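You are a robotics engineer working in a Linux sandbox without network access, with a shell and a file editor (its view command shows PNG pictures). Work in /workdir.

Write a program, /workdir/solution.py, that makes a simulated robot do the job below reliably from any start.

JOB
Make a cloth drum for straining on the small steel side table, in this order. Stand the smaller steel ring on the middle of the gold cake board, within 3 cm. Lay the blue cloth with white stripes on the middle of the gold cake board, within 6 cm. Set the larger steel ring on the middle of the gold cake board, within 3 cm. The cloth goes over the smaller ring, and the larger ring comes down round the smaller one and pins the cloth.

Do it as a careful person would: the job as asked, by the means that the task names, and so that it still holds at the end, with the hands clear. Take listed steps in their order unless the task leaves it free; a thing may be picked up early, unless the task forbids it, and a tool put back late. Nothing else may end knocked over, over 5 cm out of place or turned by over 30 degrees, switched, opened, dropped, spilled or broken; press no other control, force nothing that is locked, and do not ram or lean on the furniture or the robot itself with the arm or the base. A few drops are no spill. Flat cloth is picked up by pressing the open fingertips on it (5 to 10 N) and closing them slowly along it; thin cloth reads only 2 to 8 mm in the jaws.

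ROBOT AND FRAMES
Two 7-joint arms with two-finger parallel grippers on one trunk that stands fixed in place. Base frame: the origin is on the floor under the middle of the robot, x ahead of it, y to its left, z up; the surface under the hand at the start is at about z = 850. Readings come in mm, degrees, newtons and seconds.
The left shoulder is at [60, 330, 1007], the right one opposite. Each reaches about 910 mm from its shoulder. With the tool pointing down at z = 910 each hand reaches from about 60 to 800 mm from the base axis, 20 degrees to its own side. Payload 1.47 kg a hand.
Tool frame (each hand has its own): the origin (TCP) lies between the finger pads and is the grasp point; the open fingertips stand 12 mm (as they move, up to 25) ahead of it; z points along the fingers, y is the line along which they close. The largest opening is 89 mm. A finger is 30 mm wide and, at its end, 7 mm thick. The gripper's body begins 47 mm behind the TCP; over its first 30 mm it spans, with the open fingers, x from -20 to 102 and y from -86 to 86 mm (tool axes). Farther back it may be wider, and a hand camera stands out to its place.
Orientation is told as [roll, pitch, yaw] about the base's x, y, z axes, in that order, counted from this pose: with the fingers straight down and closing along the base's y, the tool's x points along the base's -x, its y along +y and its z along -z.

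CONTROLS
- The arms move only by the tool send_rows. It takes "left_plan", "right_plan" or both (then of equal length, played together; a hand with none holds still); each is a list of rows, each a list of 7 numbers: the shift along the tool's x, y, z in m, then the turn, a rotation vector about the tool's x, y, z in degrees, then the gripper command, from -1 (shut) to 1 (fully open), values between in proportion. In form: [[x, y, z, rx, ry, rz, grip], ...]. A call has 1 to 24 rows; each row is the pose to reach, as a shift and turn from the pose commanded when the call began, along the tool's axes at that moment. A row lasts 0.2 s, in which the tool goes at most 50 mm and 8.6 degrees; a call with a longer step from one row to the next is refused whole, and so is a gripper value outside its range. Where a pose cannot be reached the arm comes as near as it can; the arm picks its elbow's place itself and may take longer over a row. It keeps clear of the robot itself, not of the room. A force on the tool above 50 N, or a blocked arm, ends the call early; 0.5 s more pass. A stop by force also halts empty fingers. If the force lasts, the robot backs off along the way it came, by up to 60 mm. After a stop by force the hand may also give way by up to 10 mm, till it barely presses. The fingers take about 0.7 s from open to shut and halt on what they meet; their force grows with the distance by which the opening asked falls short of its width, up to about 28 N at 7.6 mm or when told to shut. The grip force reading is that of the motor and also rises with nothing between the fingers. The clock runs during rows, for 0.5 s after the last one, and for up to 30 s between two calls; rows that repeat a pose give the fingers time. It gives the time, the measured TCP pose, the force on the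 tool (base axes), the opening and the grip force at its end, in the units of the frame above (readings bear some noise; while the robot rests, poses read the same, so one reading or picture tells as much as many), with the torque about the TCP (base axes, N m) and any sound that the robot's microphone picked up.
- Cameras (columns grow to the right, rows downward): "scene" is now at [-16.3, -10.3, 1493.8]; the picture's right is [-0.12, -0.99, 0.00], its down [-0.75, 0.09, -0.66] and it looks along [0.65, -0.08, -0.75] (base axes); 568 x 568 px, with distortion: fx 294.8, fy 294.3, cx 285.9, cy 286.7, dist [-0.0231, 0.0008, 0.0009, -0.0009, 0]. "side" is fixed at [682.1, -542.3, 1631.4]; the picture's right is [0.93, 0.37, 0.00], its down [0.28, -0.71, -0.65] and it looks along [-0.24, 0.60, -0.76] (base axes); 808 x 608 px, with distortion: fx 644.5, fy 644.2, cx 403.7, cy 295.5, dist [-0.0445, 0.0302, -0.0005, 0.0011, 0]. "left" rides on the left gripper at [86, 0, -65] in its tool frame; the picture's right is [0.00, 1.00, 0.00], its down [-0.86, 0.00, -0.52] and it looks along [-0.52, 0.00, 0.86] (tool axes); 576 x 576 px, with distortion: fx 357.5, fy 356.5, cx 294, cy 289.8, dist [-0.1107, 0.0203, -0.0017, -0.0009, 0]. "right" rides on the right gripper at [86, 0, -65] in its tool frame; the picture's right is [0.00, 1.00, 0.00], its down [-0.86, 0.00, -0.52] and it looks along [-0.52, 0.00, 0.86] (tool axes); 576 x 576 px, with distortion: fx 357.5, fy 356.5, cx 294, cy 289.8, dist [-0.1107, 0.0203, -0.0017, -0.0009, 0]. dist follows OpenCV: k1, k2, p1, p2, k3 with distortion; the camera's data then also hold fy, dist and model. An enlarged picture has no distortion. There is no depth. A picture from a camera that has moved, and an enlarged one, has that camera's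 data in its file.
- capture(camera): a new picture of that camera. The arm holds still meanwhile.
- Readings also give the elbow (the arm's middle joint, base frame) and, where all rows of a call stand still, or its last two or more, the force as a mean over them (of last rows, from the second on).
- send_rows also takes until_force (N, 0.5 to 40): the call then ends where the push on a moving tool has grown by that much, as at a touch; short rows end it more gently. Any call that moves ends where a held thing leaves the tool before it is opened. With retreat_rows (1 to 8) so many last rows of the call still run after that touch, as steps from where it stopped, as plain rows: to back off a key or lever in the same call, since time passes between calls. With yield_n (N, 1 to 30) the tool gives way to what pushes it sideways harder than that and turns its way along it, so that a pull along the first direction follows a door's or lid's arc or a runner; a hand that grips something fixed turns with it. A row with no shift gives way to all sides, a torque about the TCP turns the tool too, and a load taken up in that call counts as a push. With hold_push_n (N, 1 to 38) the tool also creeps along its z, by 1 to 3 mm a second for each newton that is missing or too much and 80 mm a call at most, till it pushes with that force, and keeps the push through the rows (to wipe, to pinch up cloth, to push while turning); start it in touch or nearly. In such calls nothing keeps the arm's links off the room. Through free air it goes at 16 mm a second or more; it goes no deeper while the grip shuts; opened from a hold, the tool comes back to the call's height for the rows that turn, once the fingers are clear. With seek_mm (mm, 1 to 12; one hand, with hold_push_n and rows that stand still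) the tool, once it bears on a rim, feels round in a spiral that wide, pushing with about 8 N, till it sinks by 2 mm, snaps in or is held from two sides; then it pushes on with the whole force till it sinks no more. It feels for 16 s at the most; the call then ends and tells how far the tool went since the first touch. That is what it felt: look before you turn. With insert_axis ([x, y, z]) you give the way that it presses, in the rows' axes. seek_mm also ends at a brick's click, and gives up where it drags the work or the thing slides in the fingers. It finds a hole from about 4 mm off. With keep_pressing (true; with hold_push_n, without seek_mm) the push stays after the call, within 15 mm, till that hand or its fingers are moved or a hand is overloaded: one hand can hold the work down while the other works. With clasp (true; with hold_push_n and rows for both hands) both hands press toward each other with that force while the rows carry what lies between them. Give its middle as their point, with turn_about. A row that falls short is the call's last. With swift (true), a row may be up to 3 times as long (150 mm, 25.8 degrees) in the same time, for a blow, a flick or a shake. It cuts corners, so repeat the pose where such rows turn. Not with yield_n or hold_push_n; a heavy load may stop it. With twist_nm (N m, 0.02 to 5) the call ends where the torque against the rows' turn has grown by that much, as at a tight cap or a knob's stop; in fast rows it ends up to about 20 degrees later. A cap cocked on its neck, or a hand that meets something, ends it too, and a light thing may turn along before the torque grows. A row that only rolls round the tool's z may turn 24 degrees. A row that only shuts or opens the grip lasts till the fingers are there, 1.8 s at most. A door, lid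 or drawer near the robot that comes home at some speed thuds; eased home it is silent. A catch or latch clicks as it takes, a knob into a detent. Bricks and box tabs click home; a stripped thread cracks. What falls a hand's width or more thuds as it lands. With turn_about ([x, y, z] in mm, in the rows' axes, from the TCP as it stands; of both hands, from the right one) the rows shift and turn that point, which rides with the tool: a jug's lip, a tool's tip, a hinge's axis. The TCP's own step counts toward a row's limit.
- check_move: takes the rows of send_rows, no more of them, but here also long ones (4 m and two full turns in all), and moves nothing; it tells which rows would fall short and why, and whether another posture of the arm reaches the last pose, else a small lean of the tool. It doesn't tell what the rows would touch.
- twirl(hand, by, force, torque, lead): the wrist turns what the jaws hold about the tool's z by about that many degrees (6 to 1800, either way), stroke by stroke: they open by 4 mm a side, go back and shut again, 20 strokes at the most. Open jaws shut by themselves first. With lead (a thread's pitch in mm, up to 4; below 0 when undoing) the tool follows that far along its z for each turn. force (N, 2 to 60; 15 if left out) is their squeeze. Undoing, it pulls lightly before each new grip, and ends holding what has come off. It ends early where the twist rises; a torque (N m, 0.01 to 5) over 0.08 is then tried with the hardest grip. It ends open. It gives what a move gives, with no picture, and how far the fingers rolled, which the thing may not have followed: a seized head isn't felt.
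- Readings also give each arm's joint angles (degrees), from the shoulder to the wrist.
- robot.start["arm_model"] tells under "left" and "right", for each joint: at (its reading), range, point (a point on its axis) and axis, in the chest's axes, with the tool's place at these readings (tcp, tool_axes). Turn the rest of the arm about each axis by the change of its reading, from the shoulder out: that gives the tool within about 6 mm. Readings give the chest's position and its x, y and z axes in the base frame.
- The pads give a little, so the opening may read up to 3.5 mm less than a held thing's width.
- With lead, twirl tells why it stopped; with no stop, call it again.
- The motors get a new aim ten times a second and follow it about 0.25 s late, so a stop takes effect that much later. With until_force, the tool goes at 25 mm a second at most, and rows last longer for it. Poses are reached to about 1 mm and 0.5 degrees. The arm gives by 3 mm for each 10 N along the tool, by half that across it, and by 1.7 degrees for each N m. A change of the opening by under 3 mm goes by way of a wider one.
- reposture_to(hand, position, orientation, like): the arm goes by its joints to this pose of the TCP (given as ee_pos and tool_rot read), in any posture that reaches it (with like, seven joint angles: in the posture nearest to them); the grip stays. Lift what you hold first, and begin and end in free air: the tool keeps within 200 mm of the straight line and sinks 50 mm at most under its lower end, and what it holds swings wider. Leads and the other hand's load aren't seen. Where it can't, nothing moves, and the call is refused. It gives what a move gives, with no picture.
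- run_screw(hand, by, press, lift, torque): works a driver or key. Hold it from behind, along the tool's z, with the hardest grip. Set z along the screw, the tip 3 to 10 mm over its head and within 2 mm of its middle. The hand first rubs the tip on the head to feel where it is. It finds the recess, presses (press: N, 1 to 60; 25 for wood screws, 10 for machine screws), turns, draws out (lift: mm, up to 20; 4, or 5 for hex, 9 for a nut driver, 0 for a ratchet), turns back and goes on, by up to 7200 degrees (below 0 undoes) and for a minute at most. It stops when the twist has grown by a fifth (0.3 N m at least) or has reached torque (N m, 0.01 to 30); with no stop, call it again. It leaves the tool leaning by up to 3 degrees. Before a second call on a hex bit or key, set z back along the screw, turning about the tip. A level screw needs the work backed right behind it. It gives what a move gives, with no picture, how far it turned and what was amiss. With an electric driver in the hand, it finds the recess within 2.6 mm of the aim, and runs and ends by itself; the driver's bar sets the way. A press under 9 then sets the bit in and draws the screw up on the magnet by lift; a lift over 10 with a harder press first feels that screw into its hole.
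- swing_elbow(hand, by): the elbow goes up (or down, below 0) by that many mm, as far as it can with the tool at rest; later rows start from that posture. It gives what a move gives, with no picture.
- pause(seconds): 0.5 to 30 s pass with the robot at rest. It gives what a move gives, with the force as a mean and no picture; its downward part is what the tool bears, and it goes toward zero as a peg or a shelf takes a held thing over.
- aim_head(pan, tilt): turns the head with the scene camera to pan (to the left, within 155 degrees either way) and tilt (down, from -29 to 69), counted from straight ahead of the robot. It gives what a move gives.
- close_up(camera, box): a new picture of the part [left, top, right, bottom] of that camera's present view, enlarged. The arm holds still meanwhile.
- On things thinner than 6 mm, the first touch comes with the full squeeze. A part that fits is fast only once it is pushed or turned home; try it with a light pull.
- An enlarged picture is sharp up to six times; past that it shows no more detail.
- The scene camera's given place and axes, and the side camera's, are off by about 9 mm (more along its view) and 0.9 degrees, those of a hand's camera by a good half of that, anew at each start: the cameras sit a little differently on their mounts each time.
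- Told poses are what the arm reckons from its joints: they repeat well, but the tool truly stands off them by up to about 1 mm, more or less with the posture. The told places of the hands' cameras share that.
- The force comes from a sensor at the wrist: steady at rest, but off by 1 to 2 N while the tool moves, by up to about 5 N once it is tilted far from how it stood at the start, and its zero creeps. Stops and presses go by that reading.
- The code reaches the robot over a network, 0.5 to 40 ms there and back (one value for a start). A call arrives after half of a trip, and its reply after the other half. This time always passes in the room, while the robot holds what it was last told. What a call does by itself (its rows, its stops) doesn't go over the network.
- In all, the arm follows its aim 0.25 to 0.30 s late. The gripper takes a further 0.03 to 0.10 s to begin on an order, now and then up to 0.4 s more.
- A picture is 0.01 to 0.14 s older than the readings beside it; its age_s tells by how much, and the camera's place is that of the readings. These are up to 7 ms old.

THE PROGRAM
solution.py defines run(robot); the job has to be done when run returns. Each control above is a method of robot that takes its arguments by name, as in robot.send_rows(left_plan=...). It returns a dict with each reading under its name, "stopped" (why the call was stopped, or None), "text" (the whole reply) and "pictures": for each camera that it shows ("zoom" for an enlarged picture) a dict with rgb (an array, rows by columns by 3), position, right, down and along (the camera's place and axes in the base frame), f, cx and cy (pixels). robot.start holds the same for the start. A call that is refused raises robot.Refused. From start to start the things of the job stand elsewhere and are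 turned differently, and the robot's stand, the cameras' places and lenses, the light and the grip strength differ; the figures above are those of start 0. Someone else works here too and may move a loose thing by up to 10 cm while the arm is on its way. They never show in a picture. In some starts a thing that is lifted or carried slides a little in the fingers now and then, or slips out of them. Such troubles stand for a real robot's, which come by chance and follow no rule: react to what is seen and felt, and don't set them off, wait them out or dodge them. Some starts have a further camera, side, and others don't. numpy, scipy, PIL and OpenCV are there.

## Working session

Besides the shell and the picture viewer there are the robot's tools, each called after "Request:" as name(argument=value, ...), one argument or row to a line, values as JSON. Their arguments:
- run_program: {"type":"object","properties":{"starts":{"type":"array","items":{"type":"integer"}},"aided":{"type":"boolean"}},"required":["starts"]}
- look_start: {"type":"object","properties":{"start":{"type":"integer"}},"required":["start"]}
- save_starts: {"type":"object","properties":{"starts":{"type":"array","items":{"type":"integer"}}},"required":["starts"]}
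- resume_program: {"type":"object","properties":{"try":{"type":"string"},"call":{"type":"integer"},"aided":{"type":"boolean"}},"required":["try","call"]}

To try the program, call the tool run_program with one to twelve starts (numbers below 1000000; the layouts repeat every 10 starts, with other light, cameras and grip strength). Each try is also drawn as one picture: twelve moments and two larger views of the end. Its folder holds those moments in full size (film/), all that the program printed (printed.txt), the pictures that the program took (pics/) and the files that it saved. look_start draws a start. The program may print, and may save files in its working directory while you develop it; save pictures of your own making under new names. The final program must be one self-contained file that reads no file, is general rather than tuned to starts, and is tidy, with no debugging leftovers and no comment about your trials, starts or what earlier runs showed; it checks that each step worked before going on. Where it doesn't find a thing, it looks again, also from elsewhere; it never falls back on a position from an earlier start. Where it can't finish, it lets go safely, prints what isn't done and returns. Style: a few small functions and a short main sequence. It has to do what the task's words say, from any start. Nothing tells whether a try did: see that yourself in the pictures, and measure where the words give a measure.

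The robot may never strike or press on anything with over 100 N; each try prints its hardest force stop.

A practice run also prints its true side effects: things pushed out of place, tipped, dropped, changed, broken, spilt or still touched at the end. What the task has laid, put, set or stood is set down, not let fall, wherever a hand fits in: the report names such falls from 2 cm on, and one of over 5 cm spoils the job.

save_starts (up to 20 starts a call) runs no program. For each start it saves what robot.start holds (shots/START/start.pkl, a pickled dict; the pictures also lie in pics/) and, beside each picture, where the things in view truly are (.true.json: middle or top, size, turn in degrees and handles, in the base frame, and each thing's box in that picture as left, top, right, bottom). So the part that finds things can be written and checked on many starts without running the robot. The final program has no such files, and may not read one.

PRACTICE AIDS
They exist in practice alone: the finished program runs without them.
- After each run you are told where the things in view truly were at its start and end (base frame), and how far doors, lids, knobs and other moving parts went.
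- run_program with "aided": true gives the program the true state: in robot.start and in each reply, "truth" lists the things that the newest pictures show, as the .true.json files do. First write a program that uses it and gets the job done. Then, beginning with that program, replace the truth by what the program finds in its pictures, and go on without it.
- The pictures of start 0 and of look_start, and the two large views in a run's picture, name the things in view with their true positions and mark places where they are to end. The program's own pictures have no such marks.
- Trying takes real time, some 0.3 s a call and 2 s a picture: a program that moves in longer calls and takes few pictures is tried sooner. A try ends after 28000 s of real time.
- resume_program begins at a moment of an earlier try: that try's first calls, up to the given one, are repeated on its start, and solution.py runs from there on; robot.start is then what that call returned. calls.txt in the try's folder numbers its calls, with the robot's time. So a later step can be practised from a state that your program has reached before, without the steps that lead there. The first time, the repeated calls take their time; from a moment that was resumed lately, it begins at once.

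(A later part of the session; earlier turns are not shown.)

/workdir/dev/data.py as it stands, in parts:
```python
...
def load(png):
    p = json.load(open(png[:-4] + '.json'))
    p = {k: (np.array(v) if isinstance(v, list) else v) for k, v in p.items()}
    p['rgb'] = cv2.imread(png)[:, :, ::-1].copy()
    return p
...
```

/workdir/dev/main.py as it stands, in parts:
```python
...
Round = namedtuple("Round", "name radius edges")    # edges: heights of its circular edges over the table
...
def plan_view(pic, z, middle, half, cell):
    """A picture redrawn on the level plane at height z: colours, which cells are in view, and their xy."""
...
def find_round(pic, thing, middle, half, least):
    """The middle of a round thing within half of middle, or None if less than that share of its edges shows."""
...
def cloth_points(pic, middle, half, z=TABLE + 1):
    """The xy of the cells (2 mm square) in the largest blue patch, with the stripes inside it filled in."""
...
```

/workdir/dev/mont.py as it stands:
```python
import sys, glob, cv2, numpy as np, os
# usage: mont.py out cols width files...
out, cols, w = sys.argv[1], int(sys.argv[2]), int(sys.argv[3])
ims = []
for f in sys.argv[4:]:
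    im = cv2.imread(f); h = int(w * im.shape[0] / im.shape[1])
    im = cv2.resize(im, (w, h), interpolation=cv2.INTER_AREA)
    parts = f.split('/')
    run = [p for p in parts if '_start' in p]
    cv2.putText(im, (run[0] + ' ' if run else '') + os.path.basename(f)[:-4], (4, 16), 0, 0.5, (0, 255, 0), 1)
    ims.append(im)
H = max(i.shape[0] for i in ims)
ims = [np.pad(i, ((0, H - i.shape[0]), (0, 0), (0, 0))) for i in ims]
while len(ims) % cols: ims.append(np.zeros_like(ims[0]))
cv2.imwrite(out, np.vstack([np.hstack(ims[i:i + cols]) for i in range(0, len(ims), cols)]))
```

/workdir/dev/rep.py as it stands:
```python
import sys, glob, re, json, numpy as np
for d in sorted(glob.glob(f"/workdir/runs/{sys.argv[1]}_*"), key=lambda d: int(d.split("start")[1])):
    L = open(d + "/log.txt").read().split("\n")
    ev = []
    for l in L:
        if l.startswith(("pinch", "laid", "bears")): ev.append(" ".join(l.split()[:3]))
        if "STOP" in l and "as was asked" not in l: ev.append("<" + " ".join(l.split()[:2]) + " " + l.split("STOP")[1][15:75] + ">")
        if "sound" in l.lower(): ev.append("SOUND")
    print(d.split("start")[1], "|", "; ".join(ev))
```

Request:
run_program(
  starts=[21,22,23,24,25,26,27,28,29,30,31,37],
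  aided=true,
)

```text
start 21: the program ran to its end; ended at 161 s after 77 calls; force stops 0; side effects: none; picture: runs/012_start21/film.png
truly, at the start (base frame, mm): second smallest mousse ring middle [723.0, 57.0, 875.0], turned 99.0 degrees; gold cake board face top [462.0, 90.0, 853.0], turned -158.0 degrees; dish cloth middle [501.0, -226.0, 851.0], its own corners [[340.0, -73.0, 851.0], [348.0, -376.0, 851.0], [652.0, -373.0, 851.0], [644.0, -71.0, 851.0]], 100% lying open; largest mousse ring middle [860.0, -157.0, 875.0], turned -144.0 degrees; gold cake board middle [462.0, 90.0, 851.0], turned -158.0 degrees
truly, at the end (base frame, mm): second smallest mousse ring middle [463.0, 88.0, 878.0], turned 88.0 degrees; gold cake board face top [462.0, 90.0, 853.0], turned -158.0 degrees; dish cloth middle [470.0, 89.0, 869.0], its own corners [[365.0, 231.0, 851.0], [366.0, -43.0, 853.0], [580.0, -51.0, 851.0], [584.0, 225.0, 851.0]], 65% lying open; largest mousse ring middle [465.0, 90.0, 880.0], turned -109.0 degrees; griddle dial middle [307.0, 581.0, 817.0], turned to 0.0 degrees (shut 0.0, open 260.0)
truly, parts that move: griddle dial turns from 0 (shut) to 260 (open) degrees: 0 at the start, 0 to 0 on the way, 0 at the end

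start 22: the program ran to its end; ended at 180 s after 91 calls; force stops 0; side effects: none; picture: runs/012_start22/film.png
truly, at the start (base frame, mm): second smallest mousse ring middle [623.0, 127.0, 875.0], turned -73.0 degrees; gold cake board face top [375.0, 125.0, 853.0], turned 175.0 degrees; dish cloth middle [451.0, -176.0, 851.0], its own corners [[290.0, -23.0, 851.0], [298.0, -326.0, 851.0], [602.0, -323.0, 851.0], [594.0, -21.0, 851.0]], 100% lying open; largest mousse ring middle [795.0, -180.0, 875.0], turned -171.0 degrees; griddle dial middle [257.0, 631.0, 817.0], turned to 0.0 degrees (shut 0.0, open 260.0); gold cake board middle [375.0, 125.0, 851.0], turned 175.0 degrees
truly, at the end (base frame, mm): second smallest mousse ring middle [379.0, 123.0, 878.0], turned -97.0 degrees; gold cake board face top [375.0, 125.0, 853.0], turned 175.0 degrees; dish cloth middle [381.0, 127.0, 869.0], its own corners [[298.0, 269.0, 853.0], [258.0, 8.0, 851.0], [488.0, -13.0, 851.0], [487.0, 267.0, 851.0]], 63% lying open; largest mousse ring middle [381.0, 125.0, 880.0], turned -128.0 degrees; griddle dial middle [257.0, 631.0, 817.0], turned to 0.0 degrees (shut 0.0, open 260.0); gold cake board middle [375.0, 125.0, 851.0], turned 175.0 degrees
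truly, parts that move: griddle dial turns from 0 (shut) to 260 (open) degrees: 0 at the start, 0 to 0 on the way, 0 at the end
stand_small_ring: a finger came down on the small ring

start 23: the program ran to its end; ended at 148 s after 75 calls; force stops 0; side effects: none; picture: runs/012_start23/film.png
truly, at the start (base frame, mm): second smallest mousse ring middle [686.0, 78.0, 875.0], turned -74.0 degrees; gold cake board face top [406.0, 144.0, 853.0], turned 74.0 degrees; dish cloth middle [451.0, -176.0, 851.0], its own corners [[290.0, -23.0, 851.0], [298.0, -326.0, 851.0], [602.0, -323.0, 851.0], [594.0, -21.0, 851.0]], 100% lying open; largest mousse ring middle [748.0, -232.0, 875.0], turned -140.0 degrees; gold cake board middle [406.0, 144.0, 851.0], turned 74.0 degrees
truly, at the end (base frame, mm): second smallest mousse ring middle [406.0, 144.0, 878.0], turned -84.0 degrees; gold cake board face top [406.0, 144.0, 853.0], turned 74.0 degrees; dish cloth middle [403.0, 152.0, 868.0], its own corners [[282.0, 298.0, 851.0], [280.0, 21.0, 851.0], [502.0, 14.0, 852.0], [497.0, 287.0, 851.0]], 65% lying open; largest mousse ring middle [406.0, 147.0, 881.0], turned -92.0 degrees; griddle dial middle [257.0, 631.0, 817.0], turned to 0.0 degrees (shut 0.0, open 260.0); gold cake board middle [406.0, 144.0, 851.0], turned 74.0 degrees
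truly, parts that move: griddle dial turns from 0 (shut) to 260 (open) degrees: 0 at the start, 0 to 0 on the way, 0 at the end

start 24: the program ran to its end; ended at 154 s after 76 calls; force stops 0; side effects: none; picture: runs/012_start24/film.png
truly, at the start (base frame, mm): second smallest mousse ring middle [675.0, 108.0, 875.0], turned -110.0 degrees; gold cake board face top [362.0, 134.0, 853.0], turned -91.0 degrees; dish cloth middle [451.0, -176.0, 851.0], its own corners [[290.0, -23.0, 851.0], [298.0, -326.0, 851.0], [602.0, -323.0, 851.0], [594.0, -21.0, 851.0]], 100% lying open; largest mousse ring middle [773.0, -104.0, 875.0], turned 31.0 degrees; gold cake board middle [362.0, 134.0, 851.0], turned -91.0 degrees
truly, at the end (base frame, mm): second smallest mousse ring middle [365.0, 135.0, 878.0], turned -125.0 degrees; gold cake board face top [362.0, 134.0, 853.0], turned -91.0 degrees; dish cloth middle [362.0, 146.0, 868.0], its own corners [[234.0, 282.0, 851.0], [223.0, 42.0, 851.0], [452.0, 3.0, 851.0], [460.0, 280.0, 851.0]], 63% lying open; largest mousse ring middle [367.0, 137.0, 881.0], turned 68.0 degrees; griddle dial middle [257.0, 631.0, 817.0], turned to 0.0 degrees (shut 0.0, open 260.0); gold cake board middle [362.0, 134.0, 851.0], turned -91.0 degrees
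truly, parts that move: griddle dial turns from 0 (shut) to 260 (open) degrees: 0 at the start, 0 to 0 on the way, 0 at the end

start 25: the program ran to its end; ended at 152 s after 76 calls; force stops 0; side effects: none; picture: runs/012_start25/film.png
truly, at the start (base frame, mm): second smallest mousse ring middle [585.0, 65.0, 875.0], turned 179.0 degrees; gold cake board face top [348.0, 130.0, 853.0], turned -95.0 degrees; dish cloth middle [401.0, -176.0, 851.0], its own corners [[240.0, -23.0, 851.0], [248.0, -326.0, 851.0], [552.0, -323.0, 851.0], [544.0, -21.0, 851.0]], 100% lying open; largest mousse ring middle [816.0, -219.0, 875.0], turned -131.0 degrees; griddle dial middle [207.0, 631.0, 817.0], turned to 0.0 degrees (shut 0.0, open 260.0); gold cake board middle [348.0, 130.0, 851.0], turned -95.0 degrees
truly, at the end (base frame, mm): second smallest mousse ring middle [348.0, 128.0, 878.0], turned 169.0 degrees; gold cake board face top [348.0, 130.0, 853.0], turned -95.0 degrees; dish cloth middle [347.0, 138.0, 869.0], its own corners [[224.0, 282.0, 851.0], [223.0, 12.0, 851.0], [433.0, -4.0, 851.0], [427.0, 271.0, 851.0]], 62% lying open; largest mousse ring middle [350.0, 131.0, 881.0], turned -82.0 degrees; griddle dial middle [207.0, 631.0, 817.0], turned to 0.0 degrees (shut 0.0, open 260.0); gold cake board middle [348.0, 130.0, 851.0], turned -95.0 degrees
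truly, parts that move: griddle dial turns from 0 (shut) to 260 (open) degrees: 0 at the start, 0 to 0 on the way, 0 at the end

start 26: the program ran to its end; ended at 160 s after 76 calls; force stops 0; side effects: none; picture: runs/012_start26/film.png
truly, at the start (base frame, mm): second smallest mousse ring middle [629.0, 114.0, 875.0], turned 88.0 degrees; gold cake board face top [389.0, 145.0, 853.0], turned -146.0 degrees; dish cloth middle [451.0, -176.0, 851.0], its own corners [[290.0, -23.0, 851.0], [298.0, -326.0, 851.0], [602.0, -323.0, 851.0], [594.0, -21.0, 851.0]], 100% lying open; largest mousse ring middle [853.0, -77.0, 875.0], turned 153.0 degrees; griddle dial middle [257.0, 631.0, 817.0], turned to 0.0 degrees (shut 0.0, open 260.0); grease drawer middle [392.0, 812.0, 784.0], slid to 0.0 (shut 0.0, open 240.0); gold cake board middle [389.0, 145.0, 851.0], turned -146.0 degrees
truly, at the end (base frame, mm): second smallest mousse ring middle [393.0, 147.0, 878.0], turned 80.0 degrees; gold cake board face top [389.0, 145.0, 853.0], turned -146.0 degrees; dish cloth middle [384.0, 152.0, 868.0], its own corners [[246.0, 284.0, 851.0], [258.0, 24.0, 851.0], [495.0, 20.0, 852.0], [487.0, 283.0, 851.0]], 64% lying open; largest mousse ring middle [393.0, 150.0, 880.0], turned -171.0 degrees; griddle dial middle [257.0, 631.0, 817.0], turned to 0.0 degrees (shut 0.0, open 260.0); gold cake board middle [389.0, 145.0, 851.0], turned -146.0 degrees
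truly, parts that move: griddle dial turns from 0 (shut) to 260 (open) degrees: 0 at the start, 0 to 0 on the way, 0 at the end; grease drawer slides from 0 (shut) to 240 (open) mm: 0 at the start, 0 to 0 on the way, 0 at the end

start 27: the program ran to its end; ended at 183 s after 93 calls; force stops 0; side effects: none; picture: runs/012_start27/film.png
truly, at the start (base frame, mm): second smallest mousse ring middle [749.0, 80.0, 875.0], turned -53.0 degrees; gold cake board face top [480.0, 80.0, 853.0], turned -90.0 degrees; dish cloth middle [501.0, -226.0, 851.0], its own corners [[340.0, -73.0, 851.0], [348.0, -376.0, 851.0], [652.0, -373.0, 851.0], [644.0, -71.0, 851.0]], 100% lying open; largest mousse ring middle [864.0, -226.0, 875.0], turned 166.0 degrees; griddle dial middle [307.0, 581.0, 817.0], turned to 0.0 degrees (shut 0.0, open 260.0); grease drawer middle [442.0, 762.0, 784.0], slid to 0.0 (shut 0.0, open 240.0); gold cake board middle [480.0, 80.0, 851.0], turned -90.0 degrees
truly, at the end (base frame, mm): second smallest mousse ring middle [480.0, 80.0, 878.0], turned -76.0 degrees; gold cake board face top [480.0, 80.0, 853.0], turned -90.0 degrees; dish cloth middle [481.0, 78.0, 869.0], its own corners [[409.0, 226.0, 851.0], [376.0, -53.0, 856.0], [605.0, -44.0, 851.0], [560.0, 204.0, 851.0]], 60% lying open; largest mousse ring middle [479.0, 81.0, 880.0], turned -155.0 degrees; griddle dial middle [307.0, 581.0, 817.0], turned to 0.0 degrees (shut 0.0, open 260.0)
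truly, parts that move: griddle dial turns from 0 (shut) to 260 (open) degrees: 0 at the start, 0 to 0 on the way, 0 at the end; grease drawer slides from 0 (shut) to 240 (open) mm: 0 at the start, 0 to 0 on the way, 0 at the end
stand_small_ring: the fingers missed the small ring

start 28: the program ran to its end; ended at 150 s after 76 calls; force stops 0; side effects: none; picture: runs/012_start28/film.png
truly, at the start (base frame, mm): second smallest mousse ring middle [675.0, 11.0, 875.0], turned 93.0 degrees; gold cake board face top [472.0, 135.0, 853.0], turned 100.0 degrees; dish cloth middle [451.0, -176.0, 851.0], its own corners [[290.0, -23.0, 851.0], [298.0, -326.0, 851.0], [602.0, -323.0, 851.0], [594.0, -21.0, 851.0]], 100% lying open; largest mousse ring middle [843.0, -216.0, 875.0], turned -101.0 degrees; gold cake board middle [472.0, 135.0, 851.0], turned 100.0 degrees
truly, at the end (base frame, mm): second smallest mousse ring middle [473.0, 134.0, 878.0], turned 93.0 degrees; gold cake board face top [472.0, 135.0, 853.0], turned 100.0 degrees; dish cloth middle [468.0, 139.0, 868.0], its own corners [[341.0, 282.0, 851.0], [349.0, 5.0, 851.0], [570.0, 2.0, 851.0], [559.0, 274.0, 852.0]], 65% lying open; largest mousse ring middle [472.0, 138.0, 880.0], turned -58.0 degrees; griddle dial middle [257.0, 631.0, 817.0], turned to 0.0 degrees (shut 0.0, open 260.0); gold cake board middle [472.0, 135.0, 851.0], turned 100.0 degrees
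truly, parts that move: griddle dial turns from 0 (shut) to 260 (open) degrees: 0 at the start, 0 to 0 on the way, 0 at the end

start 29: the program ran to its end; ended at 167 s after 87 calls; force stops 0; side effects: none; picture: runs/012_start29/film.png
truly, at the start (base frame, mm): second smallest mousse ring middle [623.0, 67.0, 875.0], turned -7.0 degrees; gold cake board face top [408.0, 121.0, 853.0], turned -90.0 degrees; dish cloth middle [401.0, -176.0, 851.0], its own corners [[240.0, -23.0, 851.0], [248.0, -326.0, 851.0], [552.0, -323.0, 851.0], [544.0, -21.0, 851.0]], 100% lying open; largest mousse ring middle [820.0, 28.0, 875.0], turned -96.0 degrees; gold cake board middle [408.0, 121.0, 851.0], turned -90.0 degrees
truly, at the end (base frame, mm): second smallest mousse ring middle [408.0, 123.0, 878.0], turned -14.0 degrees; gold cake board face top [406.0, 121.0, 853.0], turned -90.0 degrees; dish cloth middle [398.0, 131.0, 868.0], its own corners [[279.0, 279.0, 851.0], [277.0, -4.0, 853.0], [488.0, -3.0, 852.0], [497.0, 264.0, 851.0]], 63% lying open; largest mousse ring middle [407.0, 126.0, 881.0], turned -109.0 degrees; griddle dial middle [207.0, 631.0, 817.0], turned to 0.0 degrees (shut 0.0, open 260.0); gold cake board middle [406.0, 121.0, 851.0], turned -90.0 degrees
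truly, parts that move: griddle dial turns from 0 (shut) to 260 (open) degrees: 0 at the start, 0 to 0 on the way, 0 at the end
set_large_ring: a move was stopped: stopped in row 6 (left hand): the held thing left the tool; the commanded pose is now the measured one

start 30: the program ran to its end; ended at 156 s after 76 calls; force stops 0; side effects: none; picture: runs/012_start30/film.png
truly, at the start (base frame, mm): second smallest mousse ring middle [680.0, 130.0, 875.0], turned -90.0 degrees; gold cake board face top [465.0, 131.0, 853.0], turned 16.0 degrees; dish cloth middle [451.0, -176.0, 851.0], its own corners [[290.0, -23.0, 851.0], [298.0, -326.0, 851.0], [602.0, -323.0, 851.0], [594.0, -21.0, 851.0]], 100% lying open; largest mousse ring middle [757.0, -65.0, 875.0], turned 106.0 degrees; gold cake board middle [465.0, 131.0, 851.0], turned 16.0 degrees
truly, at the end (base frame, mm): second smallest mousse ring middle [469.0, 135.0, 878.0], turned -97.0 degrees; gold cake board face top [465.0, 131.0, 853.0], turned 16.0 degrees; dish cloth middle [468.0, 145.0, 869.0], its own corners [[352.0, 293.0, 851.0], [342.0, 20.0, 851.0], [543.0, 1.0, 851.0], [549.0, 278.0, 851.0]], 63% lying open; largest mousse ring middle [469.0, 138.0, 881.0], turned 133.0 degrees; griddle dial middle [257.0, 631.0, 817.0], turned to 0.0 degrees (shut 0.0, open 260.0); gold cake board middle [465.0, 131.0, 851.0], turned 16.0 degrees
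truly, parts that move: griddle dial turns from 0 (shut) to 260 (open) degrees: 0 at the start, 0 to 0 on the way, 0 at the end

start 31: the program ran to its end; ended at 178 s after 93 calls; force stops 0; side effects: none; picture: runs/012_start31/film.png
truly, at the start (base frame, mm): second smallest mousse ring middle [723.0, 57.0, 875.0], turned 99.0 degrees; gold cake board face top [462.0, 90.0, 853.0], turned -158.0 degrees; dish cloth middle [501.0, -226.0, 851.0], its own corners [[340.0, -73.0, 851.0], [348.0, -376.0, 851.0], [652.0, -373.0, 851.0], [644.0, -71.0, 851.0]], 100% lying open; largest mousse ring middle [860.0, -157.0, 875.0], turned -144.0 degrees; gold cake board middle [462.0, 90.0, 851.0], turned -158.0 degrees
truly, at the end (base frame, mm): second smallest mousse ring middle [465.0, 91.0, 878.0], turned 85.0 degrees; gold cake board face top [462.0, 90.0, 853.0], turned -158.0 degrees; dish cloth middle [474.0, 89.0, 868.0], its own corners [[362.0, 232.0, 851.0], [371.0, -46.0, 853.0], [587.0, -49.0, 851.0], [585.0, 229.0, 851.0]], 66% lying open; largest mousse ring middle [467.0, 95.0, 880.0], turned -108.0 degrees; griddle dial middle [307.0, 581.0, 817.0], turned to 0.0 degrees (shut 0.0, open 260.0)
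truly, parts that move: griddle dial turns from 0 (shut) to 260 (open) degrees: 0 at the start, 0 to 0 on the way, 0 at the end
stand_small_ring: the fingers missed the small ring

start 37: the program ran to its end; ended at 153 s after 77 calls; force stops 0; side effects: none; picture: runs/012_start37/film.png
truly, at the start (base frame, mm): second smallest mousse ring middle [749.0, 80.0, 875.0], turned -53.0 degrees; gold cake board face top [480.0, 80.0, 853.0], turned -90.0 degrees; dish cloth middle [501.0, -226.0, 851.0], its own corners [[340.0, -73.0, 851.0], [348.0, -376.0, 851.0], [652.0, -373.0, 851.0], [644.0, -71.0, 851.0]], 100% lying open; largest mousse ring middle [864.0, -226.0, 875.0], turned 166.0 degrees; gold cake board middle [480.0, 80.0, 851.0], turned -90.0 degrees
truly, at the end (base frame, mm): second smallest mousse ring middle [481.0, 81.0, 878.0], turned -62.0 degrees; gold cake board face top [480.0, 80.0, 853.0], turned -90.0 degrees; dish cloth middle [485.0, 82.0, 869.0], its own corners [[414.0, 227.0, 851.0], [370.0, -27.0, 852.0], [606.0, -43.0, 851.0], [569.0, 210.0, 852.0]], 58% lying open; largest mousse ring middle [481.0, 86.0, 880.0], turned -150.0 degrees; griddle dial middle [307.0, 581.0, 817.0], turned to 0.0 degrees (shut 0.0, open 260.0)
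truly, parts that move: griddle dial turns from 0 (shut) to 260 (open) degrees: 0 at the start, 0 to 0 on the way, 0 at the end
```

```bash
cd /workdir/dev; python3 rep.py 012
```

```text
21 | bears 3.7 5.2; pinch [7.9, 7.6]; laid [15.84, -7.67]; bears 5.1 5.6
22 | bears 3.3 5.7; pinch [6.7, 8.0]; laid [16.77, -6.14]; bears 6.3 6.1
23 | bears 3.4 4.8; pinch [6.1, 8.0]; laid [-11.55, -0.59]; bears 10.5 2.9
24 | bears 3.6 6.0; pinch [2.8, 8.5]; laid [-9.72, 0.88]; bears 5.0 3.2
25 | bears 3.4 5.9; pinch [2.2, 8.5]; laid [-11.44, -2.85]; bears 5.3 5.5
26 | bears 3.2 5.6; pinch [7.6, 8.0]; laid [-15.64, -0.59]; bears 5.8 6.0
27 | bears 3.1 6.0; pinch [7.6, 2.4]; laid [10.84, -9.35]; bears 6.0 6.0
28 | bears 3.6 5.2; pinch [7.6, 8.5]; laid [-9.21, 1.57]; bears 4.6 5.2
29 | bears 25.6 5.1; pinch [6.7, 2.6]; laid [-19.22, -2.12]; <#69 t=131.0  6 (left hand): the held thing left the tool; the commanded >; bears 4.9 2.9
30 | bears 2.9 5.5; pinch [4.9, 8.1]; laid [-7.54, 0.58]; bears 4.5 5.2
31 | bears 3.5 5.6; pinch [7.3, 7.3]; laid [22.04, -6.42]; bears 5.4 5.6
37 | bears 2.7 4.8; pinch [6.8, 7.6]; laid [19.52, -15.86]; bears 10.1 4.8
```

```bash
cd /workdir; sed -n '/^#27 /,/^#37 /p;/^#64 /,/^#82 /p' runs/012_start29/log.txt | cut -c1-150; grep -h "~ small\|~ large" runs/012_start2[27]/log.txt runs/012_start31/log.txt runs/007_start{4,13,10,7}/log.txt | awk '{print $2,$4,$5,$6,$7}' | tr '\n' ';' | cut -c1-2500
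```

```text
#27 t=46.5 send_rows  L[576.7, 104.0, 1019.4] g44.2 Fz-0.5 
#28 t=48.1 send_rows  L[571.3, 91.1, 939.9] g44.2 Fz-0.4 
#29 t=51.0 send_rows {'until_force': 6} L[571.1, 90.8, 894.9] g44.2 Fz-0.2 
#30 t=52.6 send_rows  L[571.0, 90.9, 894.8] g5.8 Fz-0.6 
#31 t=54.0 send_rows  L[571.2, 91.6, 920.7] g5.8 Fz-1.7 
      ~ small -> [623.0, 68.0, 900.0] 1 
#32 t=56.7 send_rows  L[358.8, 150.8, 920.6] g5.1 Fz2.2 
      ~ small -> [408.0, 122.0, 878.0] 0 
#33 t=57.9 send_rows {'until_force': 6} L[358.3, 151.0, 920.6] g5.1 Fz1.1 STOP stopped in row 3 (left hand): the force on the tool changed by as much 
bears 25.6 5.1 [-0.2, 0.8, 1.1]
#34 t=59.0 send_rows  L[359.3, 150.3, 920.6] g17.9 Fz-0.4 
#35 t=60.6 send_rows  L[358.9, 150.4, 959.9] g17.9 Fz-0.4 
#36 t=62.4 send_rows  L[407.6, 121.6, 1059.8] g17.9 Fz-0.5 
find cake board [406.0, 122.0] 0.85
find small ring [407.5, 126.5] 0.5
#39 t=65.7 send_rows  L[309.0, 430.2, 1139.6] g17.9 Fz-0.6 
#42 t=69.6 send_rows  L[533.8, -43.1, 989.8] g17.9 Fz0.3 R[536.0, -281.8, 990.7] g89.0 Fz-0.1 
corners 1 {'left': [554.0, -22.0], 'right': [556.0, -302.0]} {'left': [544.0, -32.0], 'right': [552.0, -322.0]}
#45 t=71.0 send_rows  L[533.5, -43.1, 989.3] g54.7 Fz-0.3 R[535.9, -281.9, 990.6] g54.7 Fz0.0 
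#46 t=73.0 send_rows  L[509.7, -50.9, 885.7] g54.7 Fz-0.6 R[516.2, -305.3, 884.2] g54.7 Fz0.1 
#47 t=75.4 send_rows {'until_force': 4} L[509.7, -51.2, 874.0] g54.7 Fz0.8 STOP stopped in row 9 (left hand): the force on the tool changed by as much
#48 t=77.6 send_rows {'until_force': 4} R[516.2, -305.2, 873.5] g54.7 Fz1.2 STOP stopped in row 8 (right hand): the force on the tool changed by as mu
#49 t=86.4 send_rows {'hold_push_n': 7} L[511.0, -52.6, 876.7] g6.7 Fz6.7 R[517.9, -304.5, 876.0] g2.6 Fz8.5 
      ~ cloth -> [420.0, -177.0, 852.0] 0.87 [[266.0, -23.0, 851.0], [274.0, -326.0, 851.0], [528.0, -324.0, 850.0], [523.0, -24.0, 851.0]]
pinch [6.7, 2.6]
#50 t=90.5 send_rows  L[340.3, -61.7, 1185.2] g2.6 Fz-0.2 R[345.3, -304.9, 1186.2] g2.6 Fz-0.2 
      ~ cloth -> [344.0, -178.0, 1053.0] 0.1 [[349.0, -22.0, 903.0], [355.0, -325.0, 906.0], [351.0, -324.0, 1153.0], [342.0, -32.0, 1150.0]]
#51 t=94.3 send_rows  L[256.4, 248.6, 1189.5] g2.6 Fz-0.4 R[256.0, 3.9, 1189.5] g2.6 Fz-0.2 
      ~ cloth -> [255.0, 131.0, 1058.0] 0.09 [[264.0, 287.0, 907.0], [261.0, -14.0, 909.0], [261.0, -15.0, 1157.0], [259.0, 278.0, 1155.0]]
#52 t=99.7 send_rows  L[487.6, 248.4, 895.3] g2.6 Fz-0.2 R[487.3, 2.8, 894.1] g2.6 Fz0.3 
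      ~ cloth -> [395.0, 131.0, 875.0] 0.75 [[261.0, 285.0, 851.0], [264.0, -14.0, 851.0], [492.0, -16.0, 861.0], [490.0, 277.0, 860.0]]
#53 t=100.6 send_rows  L[487.8, 248.4, 887.8] g2.6 Fz-0.3 R[487.8, 4.1, 888.6] g2.6 Fz0.0 
      ~ cloth -> [398.0, 131.0, 873.0] 0.74 [[265.0, 283.0, 851.0], [266.0, -12.0, 851.0], [492.0, -15.0, 856.0], [491.0, 277.0, 853.0]]
#54 t=102.2 send_rows  L[487.7, 248.4, 887.8] g39.7 Fz-0.6 R[487.7, 4.0, 888.7] g39.7 Fz0.1 
#55 t=104.1 send_rows  L[488.0, 248.1, 980.0] g39.7 Fz-0.2 R[488.3, 4.5, 979.6] g39.7 Fz-0.3 
#56 t=107.7 send_rows  R[309.9, -431.4, 1138.4] g39.7 Fz-0.1 
#57 t=110.1 send_rows  L[407.2, 125.6, 1150.9] g39.7 Fz-0.5 
laid [-19.22, -2.12] [-148.0, -140.0] [110.0, 148.0] 57832
#59 t=112.9 send_rows  L[311.9, 430.7, 1138.1] g39.7 Fz-0.5 
find large ring [830.0, 42.0] 0.37
#62 t=118.3 send_rows  L[746.6, 74.1, 1020.3] g39.7 Fz-0.3 
find large ring [818.5, 29.0] 0.55
#64 t=120.1 send_rows  L[746.6, 74.2, 1020.4] g43.5 Fz-0.1 
#64 t=120.1 send_rows  L[746.6, 74.2, 1020.4] g43.5 Fz-0.1 
#65 t=121.6 send_rows  L[734.8, 62.7, 939.3] g43.5 Fz-0.4 
#65 t=121.6 send_rows  L[734.8, 62.7, 939.3] g43.5 Fz-0.4 
#66 t=124.6 send_rows {'until_force': 6} L[734.1, 62.4, 894.9] g43.5 Fz-0.3 
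#66 t=124.6 send_rows {'until_force': 6} L[734.1, 62.4, 894.9] g43.5 Fz-0.3 
#67 t=127.3 send_rows  L[669.4, 88.3, 895.4] g43.5 Fz-0.5 
#67 t=127.3 send_rows  L[669.4, 88.3, 895.4] g43.5 Fz-0.5 
      ~ large -> [767.0, 47.0, 875.0] 0 
      ~ large -> [767.0, 47.0, 875.0] 0 
#68 t=128.9 send_rows  L[669.6, 88.5, 895.6] g3.5 Fz0.0 
#68 t=128.9 send_rows  L[669.6, 88.5, 895.6] g3.5 Fz0.0 
      ~ large -> [749.0, 54.0, 875.0] 0 
      ~ large -> [749.0, 54.0, 875.0] 0 
#69 t=131.0 send_rows  L[669.1, 88.7, 981.5] g0.0 Fz-0.1 STOP stopped in row 6 (left hand): the held thing left the tool; the commanded pose is now th
#69 t=131.0 send_rows  L[669.1, 88.7, 981.5] g0.0 Fz-0.1 STOP stopped in row 6 (left hand): the held thing left the tool; the commanded pose is now th
#70 t=132.2 send_rows  L[669.1, 88.6, 981.6] g19.8 Fz0.2 
#70 t=132.2 send_rows  L[669.1, 88.6, 981.6] g19.8 Fz0.2 
#71 t=135.7 send_rows  L[308.6, 430.4, 1141.2] g19.8 Fz-0.6 
#71 t=135.7 send_rows  L[308.6, 430.4, 1141.2] g19.8 Fz-0.6 
find large ring [760.0, 66.0] 0.45
find large ring [760.0, 66.0] 0.45
#74 t=140.4 send_rows  L[676.8, 97.5, 1018.4] g19.8 Fz-0.3 
#74 t=140.4 send_rows  L[676.8, 97.5, 1018.4] g19.8 Fz-0.3 
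find large ring [748.5, 54.5] 0.57
find large ring [748.5, 54.5] 0.57
#76 t=142.1 send_rows  L[676.7, 97.6, 1018.8] g44.2 Fz-0.3 
#76 t=142.1 send_rows  L[676.7, 97.6, 1018.8] g44.2 Fz-0.3 
#77 t=143.6 send_rows  L[667.6, 86.4, 940.3] g44.2 Fz-0.3 
#77 t=143.6 send_rows  L[667.6, 86.4, 940.3] g44.2 Fz-0.3 
#78 t=146.8 send_rows {'until_force': 6} L[667.6, 86.9, 895.2] g44.2 Fz-0.3 
#78 t=146.8 send_rows {'until_force': 6} L[667.6, 86.9, 895.2] g44.2 Fz-0.3 
#79 t=148.4 send_rows  L[667.7, 87.2, 895.3] g2.9 Fz0.2 
#79 t=148.4 send_rows  L[667.7, 87.2, 895.3] g2.9 Fz0.2 
#80 t=150.1 send_rows  L[667.7, 86.7, 982.6] g2.9 Fz-2.8 
#80 t=150.1 send_rows  L[667.7, 86.7, 982.6] g2.9 Fz-2.8 
      ~ large -> [747.0, 53.0, 961.0] 1 
      ~ large -> [747.0, 53.0, 961.0] 1 
#81 t=153.7 send_rows  L[332.5, 171.5, 981.1] g2.9 Fz-2.2 
#81 t=153.7 send_rows  L[332.5, 171.5, 981.1] g2.9 Fz-2.2 
      ~ large -> [406.0, 126.0, 960.0] 1 
      ~ large -> [406.0, 126.0, 960.0] 1 
#82 t=159.2 send_rows {'until_force': 6} L[332.7, 171.4, 899.9] g2.9 Fz-0.2 STOP stopped in row 24 (left hand): the force on the tool changed by as mu
#82 t=159.2 send_rows {'until_force': 6} L[332.7, 171.4, 899.9] g2.9 Fz-0.2 STOP stopped in row 24 (left hand): the force on the tool changed by as mu
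      ~ cloth -> [398.0, 131.0, 868.0] 0.63 [[279.0, 279.0, 851.0], [277.0, -4.0, 853.0], [488.0, -3.0, 852.0], [497.0, 264.0, 851.0]]
      ~ large -> [407.0, 126.0, 881.0] 1 
bears 4.9 2.9 [0.2, -0.2, -0.2]
#83 t=160.4 send_rows  L[333.2, 171.3, 898.7] g17.9 Fz-0.1 
#84 t=162.2 send_rows  L[333.1, 171.8, 960.7] g17.9 Fz-0.3 
#85 t=164.1 send_rows  L[407.7, 125.7, 1059.6] g17.9 Fz0.0 
find large ring on the cloth [406.5, 125.5] 0.62
#87 t=167.1 send_rows  L[310.3, 430.1, 1139.9] g17.9 Fz-0.1 
small [623.0, 127.0, 875.0] 0;large [795.0, -180.0, 875.0] 0;small [606.0, 206.0, 875.0] 0;small [604.0, 204.0, 875.0] 0;small [604.0, 205.0, 900.0] 0;small [378.0, 123.0, 899.0] 0;small [378.0, 122.0, 878.0] 0;large [787.0, -182.0, 875.0] 0;large [787.0, -183.0, 961.0] 1;large [381.0, 124.0, 960.0] 0;large [381.0, 125.0, 881.0] 0;small [749.0, 80.0, 875.0] 0;large [864.0, -226.0, 875.0] 0;small [790.0, 120.0, 875.0] 0;small [820.0, 150.0, 875.0] 0;small [770.0, 157.0, 875.0] 0;small [752.0, 161.0, 875.0] 0;small [752.0, 161.0, 899.0] 0;small [479.0, 80.0, 900.0] 1;small [480.0, 80.0, 878.0] 0;large [814.0, -231.0, 875.0] 0;large [795.0, -233.0, 875.0] 0;large [795.0, -233.0, 961.0] 1;large [478.0, 80.0, 960.0] 0;large [479.0, 81.0, 881.0] 0;small [723.0, 57.0, 875.0] 0;large [860.0, -157.0, 875.0] 0;small [809.0, 60.0, 875.0] 0;small [748.0, 81.0, 875.0] 0;small [730.0, 87.0, 875.0] 0;small [731.0, 88.0, 898.0] 0;small [464.0, 90.0, 899.0] 0;small [465.0, 90.0, 878.0] 0;large [804.0, -165.0, 875.0] 0;large [785.0, -169.0, 875.0] 0;large [783.0, -169.0, 962.0] 1;large [466.0, 94.0, 961.0] 1;large [467.0, 95.0, 880.0] 0;small [675.0, 108.0, 875.0] 0;large [773.0, -104.0, 875.0] 0;small [675.0, 108.0, 899.0] 0;small [362.0, 135.0, 898.0] 0;small [363.0, 134.0, 878.0] 0;large [740.0,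 -144.0, 875.0] 0;large [734.0, -144.0, 875.0] 0;large [739.0, -145.0, 875.0] 0;large [738.0, -145.0, 963.0] 1;large [362.0, 137.0, 962.0] 1;large [364.0, 136.0, 880.0] 1;large [363.0, 136.0, 880.0] 0;small [686.0, 78.0, 875.0] 0;large [748.0, -232.0, 875.0] 0;small [686.0, 76.0, 900.0] 0;small [407.0, 146.0, 898.0] 0;small [408.0, 145.0, 878.0] 0;large [807.0, -201.0, 875.0] 0;large [828.0, -190.0, 875.0] 0;large [809.0, -192.0, 875.0] 0;large [789.0, -194.0, 875.0] 0;large [788.0, -194.0, 961.0] 1;large [406.0, 146.0, 961.0] 1;large [407.0, 148.0, 881.0] 0;small [680.0, 130.0, 875.0] 0;large [757.0, -65.0, 875.0] 0;small [672.0, 78.0, 875.0] 0;small [676.0, 77.0, 875.0] 0;small [676.0, 77.0, 898.0] 0;small [467.0, 131.0, 897.0] 1;small [468.0, 131.0, 878.0] 0;large [752.0, -64.0, 875.0] 0;large [751.0, -63.0, 961.0] 1;large [469.0, 131.0, 959.0] 1;large [469.0, 132.0, 881.0] 1;large [469.0, 132.0, 881.0] 0;small [749.0, 80.0, 875.0] 0;large [864.0, -226.0, 875.0] 0;small [701.0, 45.0, 875.0] 0;small [695.0, 40.0, 875.0] 0;small [694.0, 39.0, 899.0] 0;small [482.0, 81.0, 899.0] 0;small [482.0, 81.0, 878.0] 0;large [815.0, -233.0, 875.0] 0;large [797.0, -235.0, 875.0] 0;large [796
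```

```bash
cd /workdir/dev; cat data.py; python3 - <<'EOF'
import pickle, glob, numpy as np, json, re
s=pickle.load(open('/workdir/shots/0/start.pkl','rb'))
for h in ('left','right'):
    m=s['arm_model'][h]
    js=m['joints'] if 'joints' in m else m
    print(h,[j['range'] for j in js] if isinstance(js,list) else js.keys())
import main
from data import load
out=[]
main.note=lambda *a: out.append(round(a[-1],2))
for d in sorted(glob.glob('/workdir/runs/012_*')):
    f=sorted(glob.glob(d+'/pics/*_left.png')+glob.glob(d+'/pics/*_right.png'))[-1]
    pic=load(f)
    c=np.array(json.loads(re.findall(r"find large ring on the cloth (\[.*?\])",open(d+'/log.txt').read())[-1]))
    a=main.find_round(pic,main.LARGE,c,130,0.0); b=main.find_round(pic,main.SEATED,c,130,0.0)
    f2=[l for l in sorted(glob.glob(d+'/pics/*_left.png')) if load(l)['position'][2]>1200 and int(l.split('/')[-1][:3])>20][-1]
    u=main.find_round(load(f2),main.Round('u',62.,(55.,)),c,100,0.0)
    print(d[-2:], np.round(a-b,1), np.round(u-b,1), out[-3:])
EOF
python3 mont.py ../view/m.png 4 320 $(for s in 21 23 37 29; do ls /workdir/runs/012_start$s/pics/07[2-4]_left.png | head -1; done) $(for s in 21 23 37 29; do ls /workdir/runs/012_start$s/pics/*_{left,right}.png | sort | tail -1; done)
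```

```text
import numpy as np, cv2, json, glob, pickle, os
def load(png):
    p = json.load(open(png[:-4] + '.json'))
    p = {k: (np.array(v) if isinstance(v, list) else v) for k, v in p.items()}
    p['rgb'] = cv2.imread(png)[:, :, ::-1].copy()
    return p
KEY = {"second smallest mousse ring": "small", "largest mousse ring": "large", "dish cloth": "cloth", "gold cake board": "board"}
def truth(start):
    T = {}
    for f in glob.glob(f'/workdir/shots/{start % 10}/pics/*.true.json'):
        for t in json.load(open(f))['things']:
            if t['name'] in KEY: T[KEY[t['name']]] = t
    return T
left dict_keys(['at', 'range', 'point', 'axis', 'slides', 'tcp', 'tool_axes'])
right dict_keys(['at', 'range', 'point', 'axis', 'slides', 'tcp', 'tool_axes'])
21 [ 0.  -1.5] [94.  71.5] [0.44, 0.6, 0.18]
22 [1.5 0. ] [-60.5 -63.5] [0.47, 0.59, 0.17]
23 [10.5 -9. ] [-93.5  88. ] [0.34, 0.57, 0.18]
24 [ 1.5 -1.5] [ 37.  -15.5] [0.44, 0.58, 0.17]
25 [ 1.5 -3. ] [-54.5 -53. ] [0.47, 0.61, 0.19]
26 [1.5 0. ] [ 23.5 -14. ] [0.39, 0.53, 0.17]
27 [1.5 0. ] [-39.5 -18.5] [0.48, 0.63, 0.16]
28 [3. 0.] [34.   8.5] [0.41, 0.61, 0.17]
29 [1.5 1.5] [-96.5  86.5] [0.51, 0.62, 0.17]
30 [ 1.5 -3. ] [-53.  -57.5] [0.45, 0.66, 0.18]
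31 [ 1.5 -1.5] [-45.5 -41. ] [0.41, 0.53, 0.17]
37 [3. 3.] [-42.5 -29. ] [0.39, 0.37, 0.21]ls: cannot access '/workdir/runs/012_start21/pics/07[2-4]_left.png': No such file or directory
ls: cannot access '/workdir/runs/012_start37/pics/07[2-4]_left.png': No such file or directory
```

View /workdir/view/m.png

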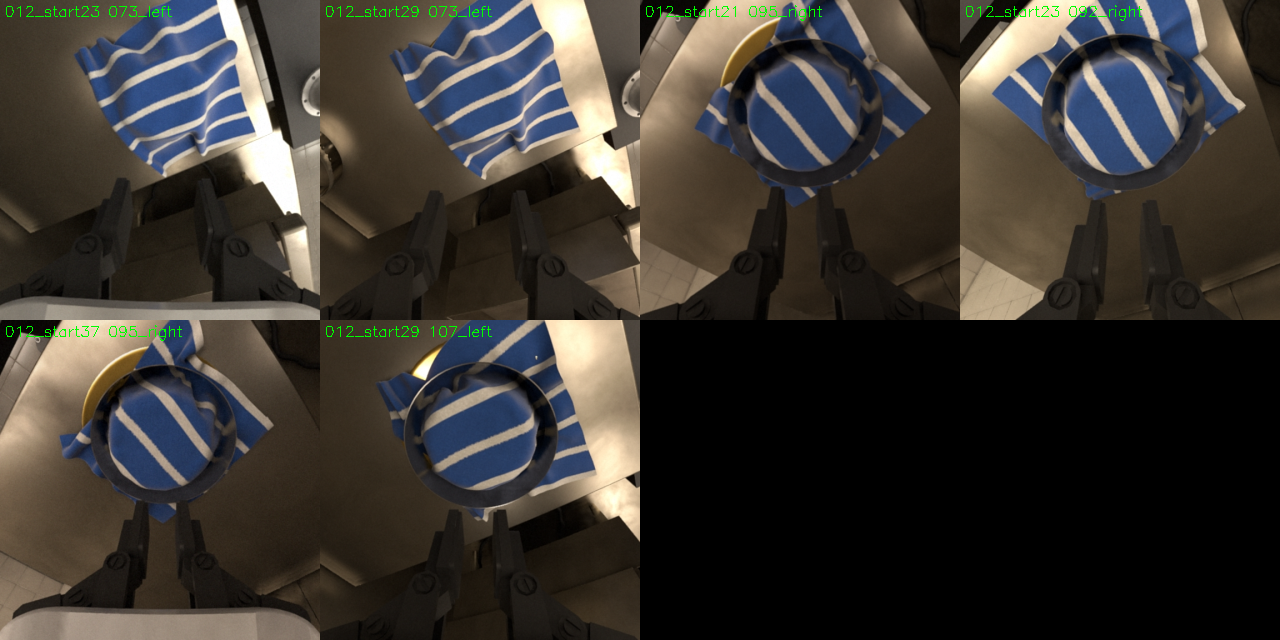

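```bash
cd /workdir/dev; cat > reach.py <<'EOF'
import sys, glob, numpy as np, json, re, cv2
import main
from data import load
main.note=lambda *a: None
def extents(pic,c,z):
    pts=main.cloth_points(pic,c,260,z)-c
    r=np.hypot(*pts.T); a=np.degrees(np.arctan2(pts[:,1],pts[:,0]))
    far=np.array([r[np.abs((a-k+180)%360-180)<3].max(initial=0) for k in range(0,360,6)])
    return [int(np.roll(far,5-k//6)[:11].min()) for k in (0,180,90,270)]
for d in sorted(glob.glob(f'/workdir/runs/{sys.argv[1]}_*')):
    log=open(d+'/log.txt').read()
    if 'laid' not in log: continue
    c=np.array(json.loads(re.findall(r"~ small -> (\[.*?\])",log)[-1]))[:2]
    cl=np.array(json.loads(re.findall(r"~ cloth -> (\[.*?\])",log)[-1]))[:2]
    pics=sorted(glob.glob(d+'/pics/*_left.png'))
    f2=[l for l in pics if load(l)['position'][2]>1200 and int(l.split('/')[-1][:3])>20][-1]
    print(d.split('start')[1], 'way',re.findall(r"corners (-?1)",log)[-1], '+x -x +y -y', extents(load(f2),c,853), 'mid',cl-c)
EOF
python3 reach.py 012; python3 reach.py 007; python3 -c "
import pickle;s=pickle.load(open('/workdir/shots/0/start.pkl','rb'));print(s['arm_model']['left']['range'],s['arm_model']['right']['range'])"
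```

```text
21 way -1 +x -x +y -y [98, 108, 117, 132] mid [7. 1.]
22 way -1 +x -x +y -y [132, 106, 119, 120] mid [3. 5.]
23 way 1 +x -x +y -y [112, 134, 112, 122] mid [-2.  8.]
24 way 1 +x -x +y -y [119, 117, 133, 109] mid [-3. 11.]
25 way 1 +x -x +y -y [107, 123, 121, 109] mid [-1. 10.]
26 way 1 +x -x +y -y [107, 143, 124, 126] mid [-8.  6.]
27 way -1 +x -x +y -y [126, 107, 119, 127] mid [ 1. -2.]
28 way 1 +x -x +y -y [116, 134, 116, 117] mid [-5.  5.]
29 way 1 +x -x +y -y [107, 136, 118, 114] mid [-10.   9.]
30 way 1 +x -x +y -y [130, 124, 130, 107] mid [ 0. 11.]
31 way -1 +x -x +y -y [144, 108, 110, 140] mid [ 9. -1.]
37 way -1 +x -x +y -y [128, 78, 108, 139] mid [4. 1.]
10 way 1 +x -x +y -y [105, 131, 120, 114] mid [5. 9.]
12 way 1 +x -x +y -y [120, 117, 125, 109] mid [ 3. 10.]
13 way 1 +x -x +y -y [111, 117, 125, 108] mid [ 4. 13.]
19 way 1 +x -x +y -y [104, 130, 118, 125] mid [-4.  5.]
4 way 1 +x -x +y -y [109, 131, 124, 125] mid [-4.  8.]
7 way -1 +x -x +y -y [141, 95, 118, 130] mid [ 3. -1.]
8 way 1 +x -x +y -y [110, 125, 119, 113] mid [ 5. 10.]
[[-175.0, 175.0], [-116.0, 118.0], [-175.0, 175.0], [-3.0, 181.0], [-175.0, 175.0], [-95.0, 178.0], [-175.0, 175.0]] [[-175.0, 175.0], [-116.0, 118.0], [-175.0, 175.0], [-3.0, 181.0], [-175.0, 175.0], [-95.0, 178.0], [-175.0, 175.0]]
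```

```bash
cd /workdir/dev; cat > laid.py <<'EOF'
import sys, glob, numpy as np, json, re, cv2
import main
from data import load
tiles=[]
for d in sys.argv[1:]:
    log=open(d+'/log.txt').read()
    c=np.array(json.loads(re.findall(r"~ small -> (\[.*?\])",log)[-1]))[:2]
    pics=sorted(glob.glob(d+'/pics/*_left.png'))
    f2=[l for l in pics if load(l)['position'][2]>1200 and int(l.split('/')[-1][:3])>20][-1]
    col,seen,xy=main.plan_view(load(f2),855,c,180,1.3)
    im=np.ascontiguousarray(col[::-1,::-1,::-1].clip(0,255).astype(np.uint8)); n=im.shape[0]//2
    cv2.circle(im,(n,n),int(90/1.3),(0,255,0),1); cv2.putText(im,d.split('/')[-1],(2,14),0,0.5,(0,255,0))
    tiles.append(im)
while len(tiles)%4: tiles.append(tiles[0]*0)
cv2.imwrite('/workdir/view/m.png',np.vstack([np.hstack(tiles[i:i+4]) for i in range(0,len(tiles),4)]))
EOF
python3 laid.py ../runs/012_start{37,21,22,31,25,26,30} ../runs/007_start7
```

```text
(no output)
```

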